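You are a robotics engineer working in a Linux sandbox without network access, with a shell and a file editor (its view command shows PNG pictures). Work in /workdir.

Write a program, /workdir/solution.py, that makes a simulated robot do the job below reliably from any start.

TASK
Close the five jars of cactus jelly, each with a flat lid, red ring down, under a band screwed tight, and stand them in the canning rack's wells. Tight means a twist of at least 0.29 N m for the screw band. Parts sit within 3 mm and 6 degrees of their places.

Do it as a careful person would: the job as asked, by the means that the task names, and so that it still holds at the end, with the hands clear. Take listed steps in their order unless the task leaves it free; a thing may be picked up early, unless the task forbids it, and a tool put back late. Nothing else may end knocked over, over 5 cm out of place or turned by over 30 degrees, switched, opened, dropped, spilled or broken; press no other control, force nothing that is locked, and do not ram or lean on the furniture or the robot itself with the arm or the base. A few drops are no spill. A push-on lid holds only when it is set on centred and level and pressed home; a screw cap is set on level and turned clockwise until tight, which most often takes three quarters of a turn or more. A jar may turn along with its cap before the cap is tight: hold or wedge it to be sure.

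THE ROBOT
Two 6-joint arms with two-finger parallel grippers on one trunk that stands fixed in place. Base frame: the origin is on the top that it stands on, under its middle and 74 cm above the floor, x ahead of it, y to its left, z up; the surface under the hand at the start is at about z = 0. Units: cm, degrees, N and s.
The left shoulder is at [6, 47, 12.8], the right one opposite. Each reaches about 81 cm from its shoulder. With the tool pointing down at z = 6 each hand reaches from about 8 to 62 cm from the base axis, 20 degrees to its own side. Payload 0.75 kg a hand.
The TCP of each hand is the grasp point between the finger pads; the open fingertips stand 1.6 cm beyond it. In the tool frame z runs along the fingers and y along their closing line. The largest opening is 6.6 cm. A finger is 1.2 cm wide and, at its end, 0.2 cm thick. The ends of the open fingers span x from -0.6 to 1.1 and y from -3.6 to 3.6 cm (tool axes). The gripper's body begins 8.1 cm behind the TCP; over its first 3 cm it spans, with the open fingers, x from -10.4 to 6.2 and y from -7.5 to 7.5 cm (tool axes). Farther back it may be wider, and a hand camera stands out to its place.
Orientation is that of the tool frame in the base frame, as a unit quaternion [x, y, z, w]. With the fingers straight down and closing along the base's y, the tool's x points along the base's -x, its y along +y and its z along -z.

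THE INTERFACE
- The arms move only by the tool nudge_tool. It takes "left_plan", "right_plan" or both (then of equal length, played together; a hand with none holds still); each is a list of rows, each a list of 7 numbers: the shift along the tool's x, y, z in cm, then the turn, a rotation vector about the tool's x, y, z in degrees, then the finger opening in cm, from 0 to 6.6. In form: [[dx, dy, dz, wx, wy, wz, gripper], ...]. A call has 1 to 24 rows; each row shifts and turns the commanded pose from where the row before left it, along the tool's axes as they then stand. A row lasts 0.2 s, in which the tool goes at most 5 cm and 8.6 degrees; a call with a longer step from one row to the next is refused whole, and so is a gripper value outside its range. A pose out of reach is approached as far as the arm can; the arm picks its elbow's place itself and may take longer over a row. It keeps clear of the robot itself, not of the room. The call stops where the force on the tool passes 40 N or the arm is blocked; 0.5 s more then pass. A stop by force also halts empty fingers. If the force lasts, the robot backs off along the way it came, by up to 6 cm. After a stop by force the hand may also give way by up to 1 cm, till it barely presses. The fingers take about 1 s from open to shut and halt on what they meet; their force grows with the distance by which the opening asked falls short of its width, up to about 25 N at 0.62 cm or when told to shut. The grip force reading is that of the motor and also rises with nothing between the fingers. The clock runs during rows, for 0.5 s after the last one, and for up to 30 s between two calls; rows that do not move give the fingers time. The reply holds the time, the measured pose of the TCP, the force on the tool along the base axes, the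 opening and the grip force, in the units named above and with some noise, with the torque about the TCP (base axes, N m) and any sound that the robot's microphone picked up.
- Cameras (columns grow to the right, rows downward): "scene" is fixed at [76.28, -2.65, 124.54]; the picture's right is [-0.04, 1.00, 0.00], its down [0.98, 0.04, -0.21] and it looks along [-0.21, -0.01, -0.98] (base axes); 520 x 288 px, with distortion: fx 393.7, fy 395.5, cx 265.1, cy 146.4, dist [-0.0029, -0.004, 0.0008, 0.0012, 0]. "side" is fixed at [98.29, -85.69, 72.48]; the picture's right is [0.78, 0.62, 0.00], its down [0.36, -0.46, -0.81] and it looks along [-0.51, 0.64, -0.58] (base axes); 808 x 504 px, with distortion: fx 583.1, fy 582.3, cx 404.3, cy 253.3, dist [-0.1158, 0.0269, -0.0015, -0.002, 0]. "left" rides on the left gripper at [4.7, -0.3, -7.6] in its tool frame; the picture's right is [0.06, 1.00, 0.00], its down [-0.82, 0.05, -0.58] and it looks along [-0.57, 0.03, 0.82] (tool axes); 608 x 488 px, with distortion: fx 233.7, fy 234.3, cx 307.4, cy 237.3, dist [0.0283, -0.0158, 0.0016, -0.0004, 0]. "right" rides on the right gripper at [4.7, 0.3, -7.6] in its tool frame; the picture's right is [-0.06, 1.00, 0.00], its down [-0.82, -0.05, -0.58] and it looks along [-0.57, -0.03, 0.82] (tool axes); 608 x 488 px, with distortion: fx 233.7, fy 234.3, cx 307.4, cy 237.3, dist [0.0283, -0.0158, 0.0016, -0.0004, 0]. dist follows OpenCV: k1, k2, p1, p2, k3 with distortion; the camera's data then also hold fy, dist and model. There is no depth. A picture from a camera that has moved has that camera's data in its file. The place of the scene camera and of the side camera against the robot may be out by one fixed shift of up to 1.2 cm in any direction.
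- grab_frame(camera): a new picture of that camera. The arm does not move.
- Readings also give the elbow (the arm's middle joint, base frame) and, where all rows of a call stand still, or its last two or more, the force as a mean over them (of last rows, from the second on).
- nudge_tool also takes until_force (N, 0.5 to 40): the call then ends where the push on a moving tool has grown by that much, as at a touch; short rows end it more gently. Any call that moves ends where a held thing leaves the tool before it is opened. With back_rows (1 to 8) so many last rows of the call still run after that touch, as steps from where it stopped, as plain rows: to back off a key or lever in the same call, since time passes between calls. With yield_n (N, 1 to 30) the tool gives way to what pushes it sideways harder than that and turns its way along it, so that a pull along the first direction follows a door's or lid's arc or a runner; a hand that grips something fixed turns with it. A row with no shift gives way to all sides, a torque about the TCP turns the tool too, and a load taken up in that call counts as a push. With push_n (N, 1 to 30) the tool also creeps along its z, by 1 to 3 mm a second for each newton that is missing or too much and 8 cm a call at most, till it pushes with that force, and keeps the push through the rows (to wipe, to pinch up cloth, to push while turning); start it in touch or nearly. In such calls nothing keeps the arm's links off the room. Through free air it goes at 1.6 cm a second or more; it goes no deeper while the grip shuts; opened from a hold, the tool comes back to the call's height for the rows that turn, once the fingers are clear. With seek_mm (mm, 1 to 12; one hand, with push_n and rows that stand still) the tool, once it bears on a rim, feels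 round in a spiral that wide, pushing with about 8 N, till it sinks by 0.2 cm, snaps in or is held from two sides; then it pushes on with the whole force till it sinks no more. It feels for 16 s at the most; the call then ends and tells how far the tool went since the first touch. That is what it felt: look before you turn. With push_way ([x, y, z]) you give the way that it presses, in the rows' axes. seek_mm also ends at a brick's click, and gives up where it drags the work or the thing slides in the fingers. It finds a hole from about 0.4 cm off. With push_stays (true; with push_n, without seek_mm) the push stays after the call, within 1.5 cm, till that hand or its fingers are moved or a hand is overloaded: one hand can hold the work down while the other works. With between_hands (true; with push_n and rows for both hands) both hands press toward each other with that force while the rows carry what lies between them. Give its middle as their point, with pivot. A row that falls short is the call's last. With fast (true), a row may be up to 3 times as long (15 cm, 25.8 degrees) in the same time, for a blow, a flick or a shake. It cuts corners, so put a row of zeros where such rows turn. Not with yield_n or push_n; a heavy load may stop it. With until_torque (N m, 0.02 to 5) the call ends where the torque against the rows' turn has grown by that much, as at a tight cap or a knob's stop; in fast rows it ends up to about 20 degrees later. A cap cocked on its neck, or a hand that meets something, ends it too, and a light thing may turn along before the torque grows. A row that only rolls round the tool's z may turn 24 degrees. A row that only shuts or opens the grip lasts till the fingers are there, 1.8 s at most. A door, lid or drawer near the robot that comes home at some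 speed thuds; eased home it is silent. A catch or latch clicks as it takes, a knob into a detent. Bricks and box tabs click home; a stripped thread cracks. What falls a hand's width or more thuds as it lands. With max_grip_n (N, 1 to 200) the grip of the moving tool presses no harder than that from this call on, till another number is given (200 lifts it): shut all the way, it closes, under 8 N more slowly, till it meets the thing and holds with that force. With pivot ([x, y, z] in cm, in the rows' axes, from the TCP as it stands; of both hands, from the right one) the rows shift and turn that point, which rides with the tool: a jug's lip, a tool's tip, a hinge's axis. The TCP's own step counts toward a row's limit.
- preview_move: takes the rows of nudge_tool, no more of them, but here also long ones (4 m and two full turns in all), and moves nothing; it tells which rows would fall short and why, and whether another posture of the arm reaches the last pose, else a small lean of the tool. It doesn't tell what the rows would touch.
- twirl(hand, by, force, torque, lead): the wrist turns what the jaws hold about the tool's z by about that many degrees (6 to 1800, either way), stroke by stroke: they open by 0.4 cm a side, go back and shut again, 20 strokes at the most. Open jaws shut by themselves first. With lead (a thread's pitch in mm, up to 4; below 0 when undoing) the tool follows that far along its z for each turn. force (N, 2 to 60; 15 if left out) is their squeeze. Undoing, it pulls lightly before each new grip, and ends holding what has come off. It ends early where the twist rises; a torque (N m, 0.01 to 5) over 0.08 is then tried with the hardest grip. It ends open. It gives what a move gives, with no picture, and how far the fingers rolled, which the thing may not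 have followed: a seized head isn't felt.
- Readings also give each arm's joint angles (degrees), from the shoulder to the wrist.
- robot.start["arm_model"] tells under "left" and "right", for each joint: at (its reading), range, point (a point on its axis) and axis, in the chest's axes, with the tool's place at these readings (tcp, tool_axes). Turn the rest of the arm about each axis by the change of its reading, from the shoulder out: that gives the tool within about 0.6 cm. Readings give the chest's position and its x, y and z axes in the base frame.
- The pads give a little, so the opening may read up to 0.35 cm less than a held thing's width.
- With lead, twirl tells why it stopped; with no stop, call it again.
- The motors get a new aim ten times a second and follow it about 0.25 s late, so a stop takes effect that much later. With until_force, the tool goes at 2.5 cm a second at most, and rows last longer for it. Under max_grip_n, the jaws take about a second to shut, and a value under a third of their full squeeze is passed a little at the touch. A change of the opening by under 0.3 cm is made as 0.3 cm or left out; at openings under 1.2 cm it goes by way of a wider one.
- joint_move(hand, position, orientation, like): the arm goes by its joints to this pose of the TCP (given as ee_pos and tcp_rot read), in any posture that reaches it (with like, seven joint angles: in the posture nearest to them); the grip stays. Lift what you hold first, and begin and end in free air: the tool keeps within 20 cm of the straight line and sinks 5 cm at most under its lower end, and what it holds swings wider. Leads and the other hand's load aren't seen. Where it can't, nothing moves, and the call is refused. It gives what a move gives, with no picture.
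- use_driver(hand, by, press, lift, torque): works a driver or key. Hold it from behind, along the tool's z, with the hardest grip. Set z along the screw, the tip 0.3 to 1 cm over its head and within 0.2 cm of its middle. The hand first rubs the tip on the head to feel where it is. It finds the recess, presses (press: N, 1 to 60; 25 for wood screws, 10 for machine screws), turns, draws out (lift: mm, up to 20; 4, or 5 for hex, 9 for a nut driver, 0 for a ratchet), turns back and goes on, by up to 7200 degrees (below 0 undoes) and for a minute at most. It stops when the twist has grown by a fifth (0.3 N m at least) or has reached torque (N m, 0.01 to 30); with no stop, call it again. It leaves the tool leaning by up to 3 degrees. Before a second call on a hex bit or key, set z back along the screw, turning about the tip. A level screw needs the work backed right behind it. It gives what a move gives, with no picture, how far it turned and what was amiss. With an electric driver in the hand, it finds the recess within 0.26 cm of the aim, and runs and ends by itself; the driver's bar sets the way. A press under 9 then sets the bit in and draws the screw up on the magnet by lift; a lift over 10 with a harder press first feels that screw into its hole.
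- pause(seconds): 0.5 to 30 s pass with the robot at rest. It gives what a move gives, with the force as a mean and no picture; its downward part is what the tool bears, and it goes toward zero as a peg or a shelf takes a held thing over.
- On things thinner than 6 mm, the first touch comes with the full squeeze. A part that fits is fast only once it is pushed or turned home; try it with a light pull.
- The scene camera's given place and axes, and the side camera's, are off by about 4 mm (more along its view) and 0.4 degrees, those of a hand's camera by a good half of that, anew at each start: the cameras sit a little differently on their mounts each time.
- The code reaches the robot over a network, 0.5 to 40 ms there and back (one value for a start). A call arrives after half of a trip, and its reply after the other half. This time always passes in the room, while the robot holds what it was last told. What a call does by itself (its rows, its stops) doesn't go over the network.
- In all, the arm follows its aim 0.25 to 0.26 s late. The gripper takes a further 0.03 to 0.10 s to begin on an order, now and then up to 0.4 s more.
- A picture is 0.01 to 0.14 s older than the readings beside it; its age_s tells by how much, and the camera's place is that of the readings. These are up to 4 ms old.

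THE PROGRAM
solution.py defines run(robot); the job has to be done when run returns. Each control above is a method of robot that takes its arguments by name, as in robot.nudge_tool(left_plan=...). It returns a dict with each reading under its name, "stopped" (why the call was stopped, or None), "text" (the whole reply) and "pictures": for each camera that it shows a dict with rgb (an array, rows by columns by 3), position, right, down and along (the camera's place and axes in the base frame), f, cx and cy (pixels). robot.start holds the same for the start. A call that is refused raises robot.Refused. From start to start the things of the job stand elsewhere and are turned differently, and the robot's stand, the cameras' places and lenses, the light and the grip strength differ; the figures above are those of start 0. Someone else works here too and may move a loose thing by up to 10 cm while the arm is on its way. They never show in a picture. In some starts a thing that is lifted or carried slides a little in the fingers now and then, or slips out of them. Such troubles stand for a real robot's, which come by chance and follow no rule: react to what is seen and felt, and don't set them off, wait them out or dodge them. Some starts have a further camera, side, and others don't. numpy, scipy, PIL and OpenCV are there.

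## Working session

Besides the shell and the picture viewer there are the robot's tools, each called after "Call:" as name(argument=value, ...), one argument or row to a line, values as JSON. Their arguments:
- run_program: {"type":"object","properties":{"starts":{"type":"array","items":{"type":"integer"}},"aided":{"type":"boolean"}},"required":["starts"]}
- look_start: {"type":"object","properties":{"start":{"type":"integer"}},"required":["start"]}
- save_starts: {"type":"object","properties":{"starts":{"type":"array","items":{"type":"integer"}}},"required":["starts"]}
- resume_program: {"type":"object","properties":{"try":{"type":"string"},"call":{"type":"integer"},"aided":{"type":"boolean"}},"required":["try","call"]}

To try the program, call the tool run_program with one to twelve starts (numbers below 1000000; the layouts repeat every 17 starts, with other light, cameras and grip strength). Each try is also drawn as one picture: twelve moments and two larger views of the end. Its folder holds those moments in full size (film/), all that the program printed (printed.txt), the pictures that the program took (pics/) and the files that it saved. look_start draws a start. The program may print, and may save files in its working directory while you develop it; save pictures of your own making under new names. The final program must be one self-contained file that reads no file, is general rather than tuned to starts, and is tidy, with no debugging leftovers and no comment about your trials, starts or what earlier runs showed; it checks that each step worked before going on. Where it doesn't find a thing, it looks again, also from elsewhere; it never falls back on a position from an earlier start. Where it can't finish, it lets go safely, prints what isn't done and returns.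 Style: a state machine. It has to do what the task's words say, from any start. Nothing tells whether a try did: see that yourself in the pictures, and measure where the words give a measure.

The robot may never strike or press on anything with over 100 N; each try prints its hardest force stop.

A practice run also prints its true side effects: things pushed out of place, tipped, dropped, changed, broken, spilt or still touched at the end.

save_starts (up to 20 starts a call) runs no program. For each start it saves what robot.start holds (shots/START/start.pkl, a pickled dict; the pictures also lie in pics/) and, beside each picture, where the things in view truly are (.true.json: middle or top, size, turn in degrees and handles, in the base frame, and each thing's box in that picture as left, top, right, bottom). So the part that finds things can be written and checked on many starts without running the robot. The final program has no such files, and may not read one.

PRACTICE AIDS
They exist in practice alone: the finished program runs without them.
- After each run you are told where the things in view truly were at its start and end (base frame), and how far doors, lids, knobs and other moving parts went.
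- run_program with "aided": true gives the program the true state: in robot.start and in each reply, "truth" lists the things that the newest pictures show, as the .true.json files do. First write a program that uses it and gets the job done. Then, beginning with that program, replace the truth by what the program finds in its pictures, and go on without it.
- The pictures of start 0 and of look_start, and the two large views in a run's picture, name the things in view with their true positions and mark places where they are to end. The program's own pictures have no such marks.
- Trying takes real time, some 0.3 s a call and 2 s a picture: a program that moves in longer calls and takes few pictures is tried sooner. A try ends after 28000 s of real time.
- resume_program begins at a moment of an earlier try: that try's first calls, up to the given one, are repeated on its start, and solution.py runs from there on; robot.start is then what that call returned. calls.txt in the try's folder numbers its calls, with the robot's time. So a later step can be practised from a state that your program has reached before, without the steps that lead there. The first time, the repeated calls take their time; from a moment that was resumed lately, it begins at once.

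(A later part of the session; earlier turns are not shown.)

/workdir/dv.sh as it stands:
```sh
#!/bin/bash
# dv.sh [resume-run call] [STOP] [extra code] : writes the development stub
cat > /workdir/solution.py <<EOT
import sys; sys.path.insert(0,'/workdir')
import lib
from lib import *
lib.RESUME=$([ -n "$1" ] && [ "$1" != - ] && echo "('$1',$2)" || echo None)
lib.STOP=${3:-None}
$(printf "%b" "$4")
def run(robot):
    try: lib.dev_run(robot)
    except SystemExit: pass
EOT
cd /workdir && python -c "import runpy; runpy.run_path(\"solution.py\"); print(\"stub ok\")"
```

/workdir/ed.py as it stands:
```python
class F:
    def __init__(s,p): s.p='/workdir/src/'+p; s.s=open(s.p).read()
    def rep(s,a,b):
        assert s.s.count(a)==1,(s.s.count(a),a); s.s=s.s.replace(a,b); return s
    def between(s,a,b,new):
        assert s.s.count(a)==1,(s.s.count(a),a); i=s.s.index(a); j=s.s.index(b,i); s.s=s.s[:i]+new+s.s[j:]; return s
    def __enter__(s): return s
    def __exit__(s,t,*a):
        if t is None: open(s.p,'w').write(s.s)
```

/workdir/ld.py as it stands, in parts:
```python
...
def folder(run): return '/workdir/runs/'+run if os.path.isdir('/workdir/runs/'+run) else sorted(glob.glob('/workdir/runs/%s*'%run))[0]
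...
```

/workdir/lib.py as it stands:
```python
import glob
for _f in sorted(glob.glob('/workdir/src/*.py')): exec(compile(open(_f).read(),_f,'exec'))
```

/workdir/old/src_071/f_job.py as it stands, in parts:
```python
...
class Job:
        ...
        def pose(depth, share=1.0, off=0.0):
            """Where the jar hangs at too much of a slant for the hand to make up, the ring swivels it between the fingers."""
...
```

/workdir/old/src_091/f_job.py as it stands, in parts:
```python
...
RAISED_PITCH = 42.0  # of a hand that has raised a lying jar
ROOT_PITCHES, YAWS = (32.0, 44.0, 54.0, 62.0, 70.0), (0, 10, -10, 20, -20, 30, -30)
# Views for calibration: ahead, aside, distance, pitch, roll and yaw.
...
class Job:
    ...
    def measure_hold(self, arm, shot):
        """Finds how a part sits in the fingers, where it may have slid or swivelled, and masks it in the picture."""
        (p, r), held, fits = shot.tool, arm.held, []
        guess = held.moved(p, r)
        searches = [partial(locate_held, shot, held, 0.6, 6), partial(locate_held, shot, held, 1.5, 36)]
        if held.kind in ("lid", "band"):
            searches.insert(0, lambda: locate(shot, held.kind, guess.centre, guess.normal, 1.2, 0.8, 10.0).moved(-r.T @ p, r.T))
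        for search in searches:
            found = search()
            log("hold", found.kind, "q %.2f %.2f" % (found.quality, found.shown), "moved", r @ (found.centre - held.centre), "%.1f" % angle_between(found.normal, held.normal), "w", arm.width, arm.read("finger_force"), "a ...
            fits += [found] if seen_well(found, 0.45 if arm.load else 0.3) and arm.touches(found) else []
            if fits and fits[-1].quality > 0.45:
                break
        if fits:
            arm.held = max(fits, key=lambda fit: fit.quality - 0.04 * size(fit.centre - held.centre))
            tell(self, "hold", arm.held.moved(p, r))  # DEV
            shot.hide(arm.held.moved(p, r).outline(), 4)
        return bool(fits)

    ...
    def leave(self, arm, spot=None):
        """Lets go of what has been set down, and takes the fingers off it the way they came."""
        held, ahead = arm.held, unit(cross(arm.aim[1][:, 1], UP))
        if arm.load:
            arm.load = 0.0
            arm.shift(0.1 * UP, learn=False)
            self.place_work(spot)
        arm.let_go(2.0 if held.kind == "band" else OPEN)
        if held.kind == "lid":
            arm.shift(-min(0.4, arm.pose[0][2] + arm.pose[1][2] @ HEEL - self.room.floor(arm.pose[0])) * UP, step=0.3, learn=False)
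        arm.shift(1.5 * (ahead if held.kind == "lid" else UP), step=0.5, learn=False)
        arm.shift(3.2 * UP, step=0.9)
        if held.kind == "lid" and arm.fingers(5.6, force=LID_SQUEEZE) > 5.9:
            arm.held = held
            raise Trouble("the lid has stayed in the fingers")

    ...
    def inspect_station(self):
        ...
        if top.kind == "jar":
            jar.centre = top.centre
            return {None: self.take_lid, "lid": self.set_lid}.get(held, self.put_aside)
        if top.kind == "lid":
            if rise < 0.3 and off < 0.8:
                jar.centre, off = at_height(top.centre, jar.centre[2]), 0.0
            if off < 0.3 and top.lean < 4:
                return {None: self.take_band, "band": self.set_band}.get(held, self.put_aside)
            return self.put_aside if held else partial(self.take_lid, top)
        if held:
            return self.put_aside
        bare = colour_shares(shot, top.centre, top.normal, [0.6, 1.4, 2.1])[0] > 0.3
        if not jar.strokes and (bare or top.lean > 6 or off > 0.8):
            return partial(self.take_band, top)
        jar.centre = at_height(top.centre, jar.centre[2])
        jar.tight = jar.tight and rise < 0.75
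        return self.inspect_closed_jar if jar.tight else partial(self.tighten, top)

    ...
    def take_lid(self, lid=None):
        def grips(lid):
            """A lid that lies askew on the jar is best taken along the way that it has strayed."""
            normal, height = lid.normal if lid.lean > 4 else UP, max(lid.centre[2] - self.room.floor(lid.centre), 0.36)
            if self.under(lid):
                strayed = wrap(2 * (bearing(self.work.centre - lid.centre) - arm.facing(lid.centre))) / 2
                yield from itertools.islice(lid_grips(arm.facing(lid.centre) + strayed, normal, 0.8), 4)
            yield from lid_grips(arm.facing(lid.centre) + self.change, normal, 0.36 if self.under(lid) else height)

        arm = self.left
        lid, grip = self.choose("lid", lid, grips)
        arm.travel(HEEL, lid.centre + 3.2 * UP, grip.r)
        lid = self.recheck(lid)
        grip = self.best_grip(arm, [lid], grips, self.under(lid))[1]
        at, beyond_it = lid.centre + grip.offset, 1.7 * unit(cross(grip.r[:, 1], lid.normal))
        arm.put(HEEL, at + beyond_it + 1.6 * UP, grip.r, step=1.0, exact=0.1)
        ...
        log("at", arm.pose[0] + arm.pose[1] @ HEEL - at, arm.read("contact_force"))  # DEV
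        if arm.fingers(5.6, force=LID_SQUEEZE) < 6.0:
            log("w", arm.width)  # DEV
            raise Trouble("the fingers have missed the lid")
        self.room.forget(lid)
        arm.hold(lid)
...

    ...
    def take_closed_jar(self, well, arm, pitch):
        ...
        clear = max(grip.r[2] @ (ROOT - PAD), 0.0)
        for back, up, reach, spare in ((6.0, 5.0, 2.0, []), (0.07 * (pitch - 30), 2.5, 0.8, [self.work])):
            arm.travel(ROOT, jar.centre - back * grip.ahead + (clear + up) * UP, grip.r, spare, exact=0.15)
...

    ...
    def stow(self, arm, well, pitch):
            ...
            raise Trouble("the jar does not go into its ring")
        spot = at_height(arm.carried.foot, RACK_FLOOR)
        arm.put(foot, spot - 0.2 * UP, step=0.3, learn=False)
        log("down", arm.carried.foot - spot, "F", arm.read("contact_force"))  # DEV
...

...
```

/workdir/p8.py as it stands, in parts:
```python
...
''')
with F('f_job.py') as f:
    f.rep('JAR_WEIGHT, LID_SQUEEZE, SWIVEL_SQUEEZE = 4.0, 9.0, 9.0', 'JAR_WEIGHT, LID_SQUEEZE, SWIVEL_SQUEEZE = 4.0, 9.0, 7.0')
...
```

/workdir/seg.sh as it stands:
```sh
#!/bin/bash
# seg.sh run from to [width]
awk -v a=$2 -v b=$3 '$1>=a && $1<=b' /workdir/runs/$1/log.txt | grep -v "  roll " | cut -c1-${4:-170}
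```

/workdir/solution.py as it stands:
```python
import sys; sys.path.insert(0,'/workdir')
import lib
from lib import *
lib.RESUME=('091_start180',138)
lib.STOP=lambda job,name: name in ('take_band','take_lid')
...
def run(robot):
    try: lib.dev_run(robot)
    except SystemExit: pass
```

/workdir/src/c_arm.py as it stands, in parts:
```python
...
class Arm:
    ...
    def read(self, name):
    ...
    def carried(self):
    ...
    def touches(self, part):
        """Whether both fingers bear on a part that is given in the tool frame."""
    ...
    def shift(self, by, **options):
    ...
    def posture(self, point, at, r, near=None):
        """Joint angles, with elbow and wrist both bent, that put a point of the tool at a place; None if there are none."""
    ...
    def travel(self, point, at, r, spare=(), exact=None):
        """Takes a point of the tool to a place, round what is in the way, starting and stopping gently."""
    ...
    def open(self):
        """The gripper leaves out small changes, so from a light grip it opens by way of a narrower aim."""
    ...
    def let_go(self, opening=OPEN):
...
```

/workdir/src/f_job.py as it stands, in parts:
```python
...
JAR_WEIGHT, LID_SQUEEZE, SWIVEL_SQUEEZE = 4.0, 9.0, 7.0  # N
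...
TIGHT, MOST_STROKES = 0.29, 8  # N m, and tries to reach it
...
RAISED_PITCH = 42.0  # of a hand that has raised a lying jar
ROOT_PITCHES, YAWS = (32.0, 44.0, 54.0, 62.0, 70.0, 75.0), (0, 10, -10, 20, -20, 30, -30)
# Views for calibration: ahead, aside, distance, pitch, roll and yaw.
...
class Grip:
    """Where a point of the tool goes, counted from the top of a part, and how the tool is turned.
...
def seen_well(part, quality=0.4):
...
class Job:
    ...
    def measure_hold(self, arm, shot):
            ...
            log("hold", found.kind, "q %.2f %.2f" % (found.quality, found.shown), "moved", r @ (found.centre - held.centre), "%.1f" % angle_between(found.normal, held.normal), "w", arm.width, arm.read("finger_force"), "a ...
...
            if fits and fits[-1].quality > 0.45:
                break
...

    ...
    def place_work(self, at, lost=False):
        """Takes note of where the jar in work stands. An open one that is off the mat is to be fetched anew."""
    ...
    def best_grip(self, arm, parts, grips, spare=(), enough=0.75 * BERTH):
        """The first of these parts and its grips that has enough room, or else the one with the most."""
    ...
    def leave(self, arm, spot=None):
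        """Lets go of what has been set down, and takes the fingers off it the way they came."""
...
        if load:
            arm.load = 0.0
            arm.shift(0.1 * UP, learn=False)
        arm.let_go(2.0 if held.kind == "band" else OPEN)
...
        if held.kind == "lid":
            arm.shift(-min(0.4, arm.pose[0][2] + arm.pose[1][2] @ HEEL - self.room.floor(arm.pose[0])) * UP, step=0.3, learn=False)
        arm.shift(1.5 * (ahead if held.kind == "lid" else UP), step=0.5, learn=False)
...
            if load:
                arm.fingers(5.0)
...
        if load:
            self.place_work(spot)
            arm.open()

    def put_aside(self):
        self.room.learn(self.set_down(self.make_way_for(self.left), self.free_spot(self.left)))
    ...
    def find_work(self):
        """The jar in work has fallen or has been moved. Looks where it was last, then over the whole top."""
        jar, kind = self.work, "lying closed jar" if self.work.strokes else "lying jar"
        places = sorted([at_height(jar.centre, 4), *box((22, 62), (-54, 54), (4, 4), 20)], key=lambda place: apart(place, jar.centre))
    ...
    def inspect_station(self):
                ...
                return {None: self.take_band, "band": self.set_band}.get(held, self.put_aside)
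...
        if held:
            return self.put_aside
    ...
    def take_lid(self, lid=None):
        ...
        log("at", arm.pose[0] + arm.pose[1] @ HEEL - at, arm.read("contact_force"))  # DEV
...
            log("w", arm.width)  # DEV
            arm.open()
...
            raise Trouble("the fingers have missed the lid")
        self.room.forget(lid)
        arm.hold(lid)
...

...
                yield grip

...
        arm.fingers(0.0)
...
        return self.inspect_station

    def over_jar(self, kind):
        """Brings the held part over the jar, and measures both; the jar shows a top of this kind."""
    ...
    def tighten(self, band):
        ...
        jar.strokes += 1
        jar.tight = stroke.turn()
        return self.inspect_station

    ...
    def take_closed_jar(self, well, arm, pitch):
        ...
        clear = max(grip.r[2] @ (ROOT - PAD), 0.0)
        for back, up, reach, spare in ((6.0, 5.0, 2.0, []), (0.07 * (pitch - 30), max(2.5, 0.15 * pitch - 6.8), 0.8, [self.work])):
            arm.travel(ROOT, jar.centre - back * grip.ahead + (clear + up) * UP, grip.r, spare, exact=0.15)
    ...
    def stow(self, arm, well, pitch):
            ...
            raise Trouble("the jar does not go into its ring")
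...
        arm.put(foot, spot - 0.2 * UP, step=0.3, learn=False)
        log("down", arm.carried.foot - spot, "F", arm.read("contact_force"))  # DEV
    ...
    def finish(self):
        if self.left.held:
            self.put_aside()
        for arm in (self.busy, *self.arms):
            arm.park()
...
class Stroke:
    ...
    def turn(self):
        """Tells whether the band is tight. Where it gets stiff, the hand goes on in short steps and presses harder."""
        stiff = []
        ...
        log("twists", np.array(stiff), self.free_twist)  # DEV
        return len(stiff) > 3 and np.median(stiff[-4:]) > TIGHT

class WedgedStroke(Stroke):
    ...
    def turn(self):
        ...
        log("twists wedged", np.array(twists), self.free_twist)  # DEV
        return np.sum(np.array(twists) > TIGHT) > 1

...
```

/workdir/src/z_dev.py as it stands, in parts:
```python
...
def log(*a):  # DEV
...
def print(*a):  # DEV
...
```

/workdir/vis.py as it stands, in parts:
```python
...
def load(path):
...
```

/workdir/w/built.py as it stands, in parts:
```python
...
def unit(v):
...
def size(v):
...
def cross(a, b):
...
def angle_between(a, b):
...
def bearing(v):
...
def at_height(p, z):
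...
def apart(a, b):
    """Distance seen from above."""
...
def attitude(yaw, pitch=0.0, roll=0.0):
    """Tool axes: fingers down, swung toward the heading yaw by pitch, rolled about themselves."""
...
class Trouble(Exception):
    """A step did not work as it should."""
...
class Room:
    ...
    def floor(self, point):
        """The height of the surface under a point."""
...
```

```bash
cd /workdir && python - <<'E'
from ed import F
with F('f_job.py') as f:
    f.rep('(32.0, 44.0, 54.0, 62.0, 70.0)','(32.0, 44.0, 54.0, 62.0, 70.0, 75.0)')
    f.rep('(0.07 * (pitch - 30), 2.5, 0.8, [self.work])','(0.07 * (pitch - 30), max(2.5, 0.15 * pitch - 6.8), 0.8, [self.work])')
    f.rep('''        spot = at_height(arm.carried.foot, RACK_FLOOR)
''','''        spot = at_height(ring + beside + np.clip(arm.carried.foot - ring - beside, -0.2, 0.2), RACK_FLOOR)
''')
    f.between('''        held, ahead = arm.held, unit(cross(arm.aim[1][:, 1], UP))''','''    def put_aside(''','''        held, load, ahead = arm.held, arm.load, unit(cross(arm.aim[1][:, 1], UP))
        if load:
            arm.load = 0.0
            arm.shift(0.1 * UP, learn=False)
        arm.let_go(2.0 if held.kind == "band" else OPEN)
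        if held.kind == "closed jar":
            arm.shift(0.2 * ahead + 0.2 * UP, step=0.3, exact=0.2)
        if held.kind == "lid":
            arm.shift(-min(0.4, arm.pose[0][2] + arm.pose[1][2] @ HEEL - self.room.floor(arm.pose[0])) * UP, step=0.3, learn=False)
        arm.shift(1.5 * (ahead if held.kind == "lid" else UP), step=0.5, learn=False)
        arm.shift((3.8 if held.kind == "closed jar" else 3.2) * UP, step=0.9)
        if held.kind != "band" and arm.fingers(5.6, force=LID_SQUEEZE) > 5.9:
            arm.held, arm.load = held, load
            if load:
                arm.fingers(5.0)
            raise Trouble(f"the {held.kind} has stayed in the fingers")
        if load:
            self.place_work(spot)
            arm.open()

''')
    f.rep('''            fits += [found] if seen_well(found, 0.45 if arm.load else 0.3) and arm.touches(found) else []
''','''            unmoved = size(found.centre - held.centre) < 0.35 and angle_between(found.normal, held.normal) < 4
            fits += [found] if seen_well(found, 0.45 if arm.load else 0.22 if unmoved else 0.34) and arm.touches(found) else []
''')
    f.rep('''        if arm.fingers(5.6, force=LID_SQUEEZE) < 6.0:
            log("w", arm.width)  # DEV
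            raise Trouble("the fingers have missed the lid")
''','''        if not 6.0 < arm.fingers(5.6, force=LID_SQUEEZE) < 6.4:
            log("w", arm.width)  # DEV
            arm.open()
            arm.put(HEEL, at + beyond_it, step=0.4)
            raise Trouble("the fingers have missed the lid")
''')
    f.rep('''            return self.put_aside if held else partial(self.take_lid, top)
''','''            return self.put_aside if held else partial(self.nudge_lid if off > 0.3 and self.setbacks < 3 else self.take_lid, top)
''')
    f.rep('''    def over_jar(self, kind):''','''    def nudge_lid(self, lid):
        """A lid that overhangs the rim is pushed toward the middle with the shut fingertips, till it drops into its seat."""
        def pushes(lid):
            for way, pitch in itertools.product((inward, -inward), (0, 10)):
                grip = Grip(PAD, jar.centre - lid.centre - 0.45 * UP, attitude(bearing(way), pitch - 10 * (way is not inward)))
                tips = box((TIP_FRONT, TIP_BACK), (0, 0), (TIP_Z, TIP_Z)) - PAD
                home, out = 3.4 + (tips @ grip.r.T @ inward).max(), apart(lid.centre, jar.centre) + 0.8
                grip.stops = [grip.offset - (home + off) * inward + up * UP for off, up in ((out, 3), (out, 0), (0, 0), (1, 0), (1, 4))]
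                yield grip

        arm, jar, inward = self.left, self.work, unit(at_height(self.work.centre - lid.centre, 0))
        arm.fingers(0.0)
        grip = self.best_grip(arm, [lid], pushes, [jar])[1]
        above, *push = lid.centre + grip.stops
        arm.travel(PAD, above, grip.r, exact=0.1)
        for at, step, exact in zip(push, (0.6, 0.15, 0.4, 0.8), (0.08, 0.1, None, None)):
            arm.put(PAD, at, step=step, exact=exact)
            log("nudge", arm.pose[0] + arm.pose[1] @ PAD - at, arm.read("contact_force"))  # DEV
        self.setbacks += 1
        return self.inspect_station

    def over_jar(self, kind):''')
E
grep -h "hold lid q" runs/091_*/log.txt | grep -o " w [0-9.]* " | sort | uniq -c | xargs; grep -h "hold lid q" runs/086_*/log.txt | grep -o " w [0-9.]* " | sort | uniq -c | xargs
cat > t91.py <<'E'
from ld import *
import lib
lib.log=print
job,state=pickle.load(open(folder('091_start180')+'/state_138.pkl','rb')); arm=job.left
def fingers(*a,**k): arm.opening=a[-1]
arm.fingers=fingers; arm.travel=lambda p,at,r,*a,**k: print('travel',at-job.work.centre,arm.posture(p,at,r)); arm.put=lambda p,at,*a,**k: print('put',at-job.work.centre,apart(at,job.work.centre))
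lib.log=lambda *a:None
job.nudge_lid(state.args[0])
E
OMP_NUM_THREADS=1 python t91.py; python build.py && ./dv.sh 091_start180 138 "lambda job,name: name in ('take_band','take_lid')" "lib.EDIT=lambda job: job.inspect_station"
```

```text
2 w 6.06 4 w 6.1 17 w 6.14 15 w 6.16 4 w 6.19 22 w 6.2 6 w 6.21 5 w 6.23 35 w 6.24 4 w 6.25 2 w 6.26 22 w 6.27 8 w 6.28 4 w 6.29 2 w 6.3 8 w 6.31 2 w 6.35 4 w 6.58
3 w 5.7 9 w 6.12 2 w 6.13 1 w 6.15 1 w 6.17 3 w 6.18 17 w 6.19 4 w 6.2 7 w 6.21 12 w 6.22 47 w 6.23 17 w 6.24 10 w 6.25 30 w 6.26 53 w 6.27 8 w 6.29 3 w 6.32
travel [-4.57  3.72  2.55] [46.94 13.5  87.86  1.19 79.53  8.38]
put [-4.57  3.72 -0.45] 5.895594842797623
put [-3.02  2.45 -0.45] 3.8899999999999992
put [-3.79  3.09 -0.45] 4.890000000000001
put [-3.79  3.09  3.55] 4.890000000000001
2290 lines; longest 175
stub ok
```

```bash
cd /workdir && ./dv.sh 091_start180 138 "lambda job,name: bool(job.stowed) and job.work is not None and name=='inspect_station' or job.troubles>2" "lib.EDIT=lambda job: job.inspect_station"
```

```text
stub ok
```

Call:
resume_program(
  try="091_start180",
  call=138,
  aided=true,
)

```text
start 180: the program ran to its end; ended at 887 s after 398 calls; force stops 2, the hardest at 42 N; side effects: none; picture: runs/092_start180/film.png
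truly, at the start (base frame, cm): canning rack middle [54.2, -10.1, 1.9], turned -92.0 degrees; jelly jar middle [51.4, -40.2, 5.8], turned -9.0 degrees; flat lid middle [62.5, 12.6, 2.4], turned 89.0 degrees; jelly jar middle [66.1, -33.6, 5.8], turned -104.0 degrees; flat lid middle [62.6, 23.0, 2.4], turned 89.0 degrees; jelly jar middle [50.6, -28.1, 5.8], turned -177.0 degrees; flat lid middle [62.8, 33.4, 2.4], turned 89.0 degrees; jelly jar middle [48.6, -52.7, 5.8], turned -41.0 degrees; flat lid middle [63.0, 43.8, 2.4], turned 89.0 degrees; jelly jar middle [39.7, -29.9, 5.8], turned 45.0 degrees; flat lid middle [51.6, 18.0, 2.4], turned 89.0 degrees; screw band middle [40.5, 13.0, 1.8], turned 89.0 degrees; screw band middle [37.3, 22.1, 1.8], turned -100.0 degrees; screw band middle [51.7, 30.5, 1.8], turned 68.0 degrees; screw band middle [37.8, 46.8, 1.7], turned 27.0 degrees; screw band middle [53.0, 42.6, 1.8], turned -62.0 degrees
truly, at the end (base frame, cm): canning rack middle [54.2, -10.1, 1.9], turned -92.0 degrees; jelly jar middle [51.4, -40.2, 5.8], turned -9.0 degrees; flat lid middle [62.6, 12.5, 2.4], turned 89.0 degrees; jelly jar middle [66.1, -33.6, 5.8], turned -104.0 degrees; flat lid middle [62.7, 22.9, 2.4], turned 89.0 degrees; jelly jar middle [62.5, -10.3, 5.6], turned 39.0 degrees; flat lid middle [62.9, 33.3, 2.4], turned 89.0 degrees; jelly jar middle [48.6, -52.7, 5.8], turned -41.0 degrees; flat lid middle [63.1, 43.7, 2.4], turned 89.0 degrees; jelly jar middle [38.6, 11.8, 5.8], turned 59.0 degrees; flat lid middle [62.6, -10.4, 10.4], turned -102.0 degrees; screw band middle [40.1, 34.4, 1.8], turned 114.0 degrees; screw band middle [62.5, -10.3, 10.0], turned 3.0 degrees; screw band middle [51.7, 30.4, 1.8], turned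 68.0 degrees; screw band middle [37.8, 46.8, 1.7], turned 27.0 degrees; screw band middle [53.0, 42.6, 1.8], turned -62.0 degrees
277 Trouble: stopped in row 1 (left hand): the force on the tool passed its limit at 42 N (the readings are from after the stop)
358 Trouble: stopped in row 1 (left hand): the force on the tool passed its limit at 42 N (the readings are from after the stop)
```

```bash
cd /workdir && python build.py; d=$(ls -d runs/092* | head -1); grep -v "  roll \|hold \|^[0-9]* at \|band \[" $d/log.txt | cut -c1-130 | head -90
```

```text
2290 lines; longest 175
138 == inspect_station t 232 real 247
140 work shows lid off 1.21 rise 0.31 lean 5.4
140 top lid [37.72 13.   11.11] lean 5.4 q 0.61 1.00 | true [37.6, 13.1, 10.8] d [ 0.11 -0.09  0.14] tilt 5
140 == nudge_lid t 233 real 249
148 nudge [ 0.01  0.04 -0.02] [ 1.2 -1.1 -0.8]
152 nudge [-0.05 -0.05  0.03] [-1.6  2.5 -2.6]
153 nudge [0.15 0.01 0.03] [ 7.  -7.1 -0.7]
154 nudge [-0.07  0.07  0.05] [-0.3  0.6 -4.6]
154 == inspect_station t 252 real 277
157 work shows lid off 0.16 rise 0.17 lean 0.4
157 top lid [38.71 12.11 10.97] lean 0.4 q 0.75 1.00 | true [38.6, 12.2, 10.6] d [ 0.11 -0.09  0.19] tilt 0
157 == take_band t 256 real 282
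171 == set_band t 271 real 298
175 under it [-0.01 -0.04  0.24] q 0.65 0.35
182 above [ 0.09 -0.04  0.11]
183 lowered [-0.02  0.05 -0.3 ] [ 0.  -0.7  2.2]
184 set [0. 0. 0.] [-0.03  0.06  0.9 ] 2.0 [ 0.  -0.7  2.2]
187 == inspect_station t 288 real 323
190 work shows band off 0.11 rise 0.93 lean 0.5
190 == tighten t 292 real 327
216 twists [] 0.1222687742274941
216 == inspect_station t 335 real 417
220 work shows band off 0.25 rise 0.46 lean 1.7
220 == tighten t 345 real 425
250 twists [0.21] 0.1222687742274941
250 == inspect_station t 393 real 527
254 work shows band off 0.40 rise 0.29 lean 0.6
254 == tighten t 402 real 535
277   ! stop 277 ['left_ee_pos: [39.33, 13.67, 12.54]', 'left_contact_force: [2.2, -1.2, -1.8]', 'left_gripper_width: 5.25', 'left
277 Trouble: stopped in row 1 (left hand): the force on the tool passed its limit at 42 N (the readings are from after the stop)
277 == regroup t 436 real 612
279 == take_stock t 440 real 620
282 work shows band off 0.58 rise 0.32 lean 0.4
282 == next_step t 447 real 628
282 == inspect_station t 447 real 628
284 work shows band off 0.57 rise 0.28 lean 0.4
284 == tighten t 449 real 630
307 twists wedged [0.13 0.22] 0.1222687742274941
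307 == inspect_station t 488 real 733
311 work shows band off 0.75 rise 0.31 lean 0.4
311 == tighten t 497 real 741
336 twists [0.18 0.25 0.18 0.19 0.23 0.27 0.28 0.28 0.3  0.12] 0.1222687742274941
336 == inspect_station t 535 real 825
339 work shows band off 0.06 rise 0.31 lean 0.3
339 == tighten t 539 real 830
358   ! stop 358 ['left_ee_pos: [39.54, 14.0, 12.43]', 'left_contact_force: [3.5, -2.1, 5.1]', 'left_gripper_width: 5.07', 'left_e
358 Trouble: stopped in row 1 (left hand): the force on the tool passed its limit at 42 N (the readings are from after the stop)
358 == regroup t 567 real 878
362 == take_stock t 596 real 966
365 work shows band off 0.16 rise 0.30 lean 0.3
365 == next_step t 603 real 974
365 == inspect_station t 603 real 974
367 work shows band off 0.13 rise 0.33 lean 0.2
367 == tighten t 605 real 976
388 twists wedged [] 0.1222687742274941
388 == inspect_station t 639 real 1062
392 work shows band off 0.62 rise 0.32 lean 0.3
392 == tighten t 647 real 1069
420 twists wedged [0.29 0.35 0.4  0.3  0.17 0.36 0.36] 0.1222687742274941
420 == inspect_station t 693 real 1187
423 work shows band off 0.63 rise 0.34 lean 0.2
423 == inspect_closed_jar t 699 real 1193
425 work shows band off 0.03 rise 0.33 lean 0.2
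425 plan [('0.24', 2, 'l', 54), ('0.34', 0, 'r', 54), ('0.24', 2, 'l', 54), ('0.22', 4, 'r', 44), ('0.24', 2, 'l', 54), ('0.44', 3
425 == take_closed_jar t 700 real 1201
427 well 2 [47.69 -5.09  3.65] moved [ 0.22 -0.06  0.  ] [ 0.05 -0.09 -0.28] {0: 0.5, 1: 0.68, 2: 0.44, 3: 0.56, 4: 0.63}
430 closed [-0.12  0.02 -0.13] q 0.77 0.90
433 closed [ 0.   -0.   -0.01] q 0.72 0.73
445 == stow t 730 real 1237
445 route 6.2 False 4 0.50
455 probe [ 0.06 -0.08  0.  ] foot [ 0.07 -0.22 -1.41] F [ 0.5 -1.1 -0.7] 6.19
456 down [ 0.15 -0.02 -0.13] F [ 0.6 -0.9  0.7]
464 == inspect_closed_jar t 758 real 1293
466 work shows band off 0.36 rise 0.50 lean 1.8
466 plan [('0.33', 0, 'r', 54), ('0.25', 2, 'l', 54), ('0.21', 4, 'r', 44), ('0.25', 2, 'l', 54), ('0.47', 3, 'r', 44), ('0.52', 1
466 == take_closed_jar t 760 real 1305
469 well 0 [ 62.37 -10.51   3.65] moved [-0.08  0.33  0.  ] [-0.01  0.02 -0.01] {0: 0.68, 1: 0.77}
471 closed [ 0.04 -0.2  -0.12] q 0.76 0.89
476 closed [ 0.02  0.07 -0.01] q 0.78 0.72
486 == stow t 798 real 1346
486 route 6.2 False 4 0.22
492 probe [0.07 0.07 0.  ] foot [ 0.19  0.11 -1.06] F [ 2.3  1.  -0.1] 6.19
493 down [0.03 0.13 0.22] F [2.1 1.2 0.2]
501 == inspect_closed_jar t 820 real 1396
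501   ! tight route right -0.06
505 work shows band off 0.28 rise 0.51 lean 1.8
505 plan [('0.00', 0, 'r', 62), ('0.24', 2, 'l', 54), ('0.22', 4, 'r', 44), ('0.24', 2, 'l', 54), ('0.42', 3, 'r', 44), ('0.45', 1
509 == next_step t 844 real 1425
509 == take_jar t 844 real 1425
511 examine jar [ 39.49 -30.08  10.57] lean 0.4 q 0.99 1.00 | true [39.7, -29.9, 5.8] d [-0.22 -0.15 -0.03] tilt 0
```

```bash
cd /workdir; head -c 300 solution.py | head -5; wc -l solution.py; ./seg.sh 092_start180 509 560 130 | grep -v "hold " | tail -12; awk '$1>=220 && $1<=420' runs/092_start180/log.txt | grep "roll\|twists\|stop" | cut -c1-125 | sed -n '12,62p'; for d in runs/091_*; do echo $(basename $d) $(grep "twists" $d/log.txt | awk '{printf "%s", ($3=="wedged"?"W":"s")}'); done
```

```text
import copy
import itertools
from contextlib import contextmanager, suppress
from functools import cache, partial

2290 solution.py
509 == next_step t 844 real 1425
509 == take_jar t 844 real 1425
511 examine jar [ 39.49 -30.08  10.57] lean 0.4 q 0.99 1.00 | true [39.7, -29.9, 5.8] d [-0.22 -0.15 -0.03] tilt 0
514 examine jar [ 39.53 -29.95  10.5 ] lean 0.7 q 0.65 1.00 | true [39.7, -29.9, 5.8] d [-0.15  0.01 -0.1 ] tilt 0
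520 at [-0.    0.01  0.01] [ 1.6 -0.5  4. ]
523 == bring_jar t 863 real 1446
523 route 6.2 False 4 0.97
536 == next_step t 887 real 1484
536 == inspect_station t 887 real 1484
243   roll   38 28 e [ 0.32  0.33 -0.13] F [-7.   5.5 27.9] T [-0.38  0.09 -0.35] w 6.27 
244   roll   48 28 e [ 0.4   0.24 -0.15] F [-3.4  3.5 27.8] T [ 0.22  0.01 -0.3 ] w 6.29 
245   roll   58 28 e [ 0.5   0.28 -0.15] F [ 0.2  0.7 30.2] T [ 0.06  0.14 -0.35] w 6.27 
246   roll   68 28 e [ 0.18 -0.06 -0.19] F [ 3.3 -2.8 31.7] T [ 0.82  0.19 -0.11] w 6.29 
247   roll   98 18 e [-0.45 -0.45 -0.39] F [ 0.3 -1.3 17.9] T [ 0.5   0.1  -0.08] w 6.27 
248   roll  128 18 e [-1.48 -1.24 -0.33] F [-4.2 -4.8 22.5] T [ 0.52  0.02 -0.33] w 6.29 
249   roll  128  0 e [ 0.21 -0.05 -0.15] F [-4.3  4.6  0. ] T [ 0.08 -0.08  0.  ] w 6.27 
250 twists [0.21] 0.1222687742274941
266   roll -162  8 e [-0.    0.01  0.02] F [-2.8  2.2  8.5] T [0.26 0.18 0.02] w 4.58 
267   roll -162 18 e [ 0.02  0.04 -0.02] F [ 3.  -4.8 20.4] T [0.47 0.11 0.03] w 4.58 
268   roll -159 28 e [ 0.04  0.16 -0.05] F [-2.1  2.1 28.8] T [ 0.72  0.17 -0.11] w 4.58 
269   roll -156 28 e [ 0.13  0.28 -0.08] F [ 0.4 -0.7 31.1] T [ 0.69  0.12 -0.16] w 4.58 
270   roll -153 28 e [ 0.12  0.37 -0.07] F [-1.6  1.7 30.8] T [ 0.75  0.14 -0.17] w 4.58 
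271   roll -150 28 e [ 0.17  0.39 -0.07] F [ 3.7 -1.9 36. ] T [ 0.42 -0.03 -0.17] w 4.58 
272   roll -147 28 e [ 0.17  0.51 -0.07] F [-1.8  3.5 31.9] T [ 0.43  0.03 -0.2 ] w 4.55 
273   roll -144 28 e [ 0.17  0.62 -0.09] F [-1.7  5.3 34.3] T [ 0.36 -0.06 -0.24] w 4.55 
274   roll -141 28 e [ 0.24  0.68 -0.08] F [-6.7 11.6 30.6] T [ 0.4   0.09 -0.21] w 4.55 
275   roll -138 28 e [ 0.32  0.72 -0.09] F [-7.3 12.2 27.2] T [ 0.43  0.17 -0.27] w 4.55 
276   roll -135 28 e [ 0.41  0.71 -0.1 ] F [-7.6 14.3 28.9] T [ 0.33  0.15 -0.18] w 4.55 
277   ! stop 277 ['left_ee_pos: [39.33, 13.67, 12.54]', 'left_contact_force: [2.2, -1.2, -1.8]', 'left_gripper_width: 5.25', 
277 Trouble: stopped in row 1 (left hand): the force on the tool passed its limit at 42 N (the readings are from after the st
294   roll -162  8 e [ 0.1  -0.09  0.04] F [-1.2  2.2  8.5] T [0.24 0.15 0.05] w 4.58 
295   roll -162 18 e [ 0.11 -0.09  0.03] F [ 0.4  0.  18.2] T [0.55 0.26 0.01] w 4.58 
296   roll -159 28 e [ 0.16  0.04 -0.04] F [ 3.6 -3.  31.1] T [ 0.71  0.17 -0.12] w 4.58 
297   roll -156 28 e [ 0.11  0.14 -0.04] F [ 2.5 -1.9 32. ] T [ 0.92  0.26 -0.13] w 4.58 
298   roll -153 28 e [ 0.15  0.23 -0.06] F [ 4.2 -3.9 34.2] T [ 0.67  0.16 -0.18] w 4.58 
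299   roll -150 28 e [ 0.11  0.33 -0.06] F [ 2.  -0.4 32.6] T [ 0.65  0.18 -0.26] w 4.55 
300   roll -147 28 e [ 0.13  0.42 -0.08] F [ 0.3  1.3 33.8] T [ 0.46  0.05 -0.23] w 4.55 
301   roll -144 28 e [ 0.18  0.49 -0.09] F [-0.2  4.8 34.3] T [ 0.3  -0.04 -0.25] w 4.55 
303   roll -138 28 e [ 0.09  0.55 -0.08] F [-3.1  7.2 31.7] T [ 0.3   0.05 -0.25] w 5.20 
304   roll -132 28 e [ 0.27  0.67 -0.08] F [-6.2 10.8 28.9] T [ 0.18  0.11 -0.35] w 5.20 
306   roll -132  0 e [-0.24 -0.34  0.04] F [-4.6  7.  -2.1] T [ 0.04 -0.14  0.06] w 4.60 
307 twists wedged [0.13 0.22] 0.1222687742274941
323   roll -162  8 e [0.05 0.09 0.03] F [-0.9  1.  10.4] T [-0.15  0.08  0.09] w 6.29 
324   roll -162 18 e [0.02 0.11 0.04] F [ 5.8 -4.2 21.5] T [-0.23 -0.03  0.08] w 6.29 
325   roll -132 18 e [-0.18  0.16  0.02] F [-3.8  3.3 18.1] T [ 0.11  0.05 -0.3 ] w 6.32 
326   roll -122 28 e [-0.19  0.32  0.02] F [-1.8  0.9 31.5] T [-0.03 -0.07 -0.37] w 6.29 
327   roll -112 28 e [-0.05  0.53  0.03] F [-6.6  8.  27.2] T [ 0.33  0.06 -0.3 ] w 6.27 
328   roll -102 28 e [0.14 0.63 0.03] F [-6.6  9.4 28.3] T [ 0.06  0.01 -0.31] w 6.32 
329   roll  -92 28 e [0.08 0.41 0.03] F [-7.9  9.2 28.2] T [-0.02  0.13 -0.35] w 6.29 
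330   roll  -82 28 e [0.01 0.19 0.03] F [-9.   9.8 28.2] T [ 0.11  0.05 -0.39] w 6.32 
331   roll  -72 28 e [0.16 0.2  0.03] F [-7.2  9.5 27.8] T [ 0.11 -0.03 -0.4 ] w 6.29 
332   roll  -62 28 e [0.01 0.04 0.02] F [-8.2  8.6 26.6] T [ 0.05  0.08 -0.4 ] w 6.29 
333   roll  -52 28 e [-0.08 -0.04  0.03] F [-6.8  7.9 28.3] T [ 0.12  0.02 -0.42] w 6.32 
334   roll  -42 28 e [-0.2  -0.12 -0.01] F [-2.1  2.8 32.9] T [-0.94  0.15 -0.25] w 6.37 
335   roll  -42  0 e [-0.04 -0.53  0.23] F [-7.4  8.1 -2.8] T [ 0.05  0.02 -0.04] w 6.29 
336 twists [0.18 0.25 0.18 0.19 0.23 0.27 0.28 0.28 0.3  0.12] 0.1222687742274941
351   roll -162  8 e [-0.05  0.09 -0.04] F [-3.2  2.8 11.8] T [0.36 0.19 0.03] w 4.60 
352   roll -162 18 e [-0.02  0.1  -0.05] F [-1.2  0.5 20.9] T [ 0.56  0.08 -0.06] w 4.60 
353   roll -159 28 e [ 0.02  0.25 -0.09] F [-6.2  4.7 28.4] T [ 0.9   0.11 -0.1 ] w 4.60 
354   roll -156 28 e [ 0.03  0.29 -0.09] F [-3.4  2.9 32.4] T [ 0.68  0.15 -0.19] w 4.58 
091_start170 ssssssWsssssWW
091_start172 ssssssssss
091_start173 ssssssss
091_start175 ssssWssssWssW
091_start176 ssssWssWssWssW
091_start177 ss
091_start180
091_start181 ssssssss
091_start182 ssWWssWWsWWssWssWssWW
091_start183 ssssssssss
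091_start184 ssssssss
091_start185 ssssWWssssss
```

```bash
cd /workdir && python - <<'E'
from ed import F
with F('f_job.py') as f:
    f.rep('''        jar.tight = stroke.turn()
''','''        twist = stroke.turn()
        jar.tight = twist > TIGHT
        if jar.tight:
            print(f"Band {len(self.stowed) + 1} has taken a twist of {twist:.2f} N m.")
''')
    f.rep('''"""Tells whether the band is tight. Where it gets stiff,''','''"""Gives the twist that the band has taken. Where it gets stiff,''')
    f.rep('return len(stiff) > 3 and np.median(stiff[-4:]) > TIGHT','return np.median(stiff[-4:]) if len(stiff) > 3 else 0.0')
    f.rep('return np.sum(np.array(twists) > TIGHT) > 1','return sorted([0.0, 0.0, *twists])[-2]')
    f.rep('''        jar, kind = self.work, "lying closed jar" if''','''        if self.left.held:
            return self.put_aside
        jar, kind = self.work, "lying closed jar" if''')
E
python build.py w/built.py && ./dv.sh - - None
```

```text
2295 lines; longest 175
stub ok
```

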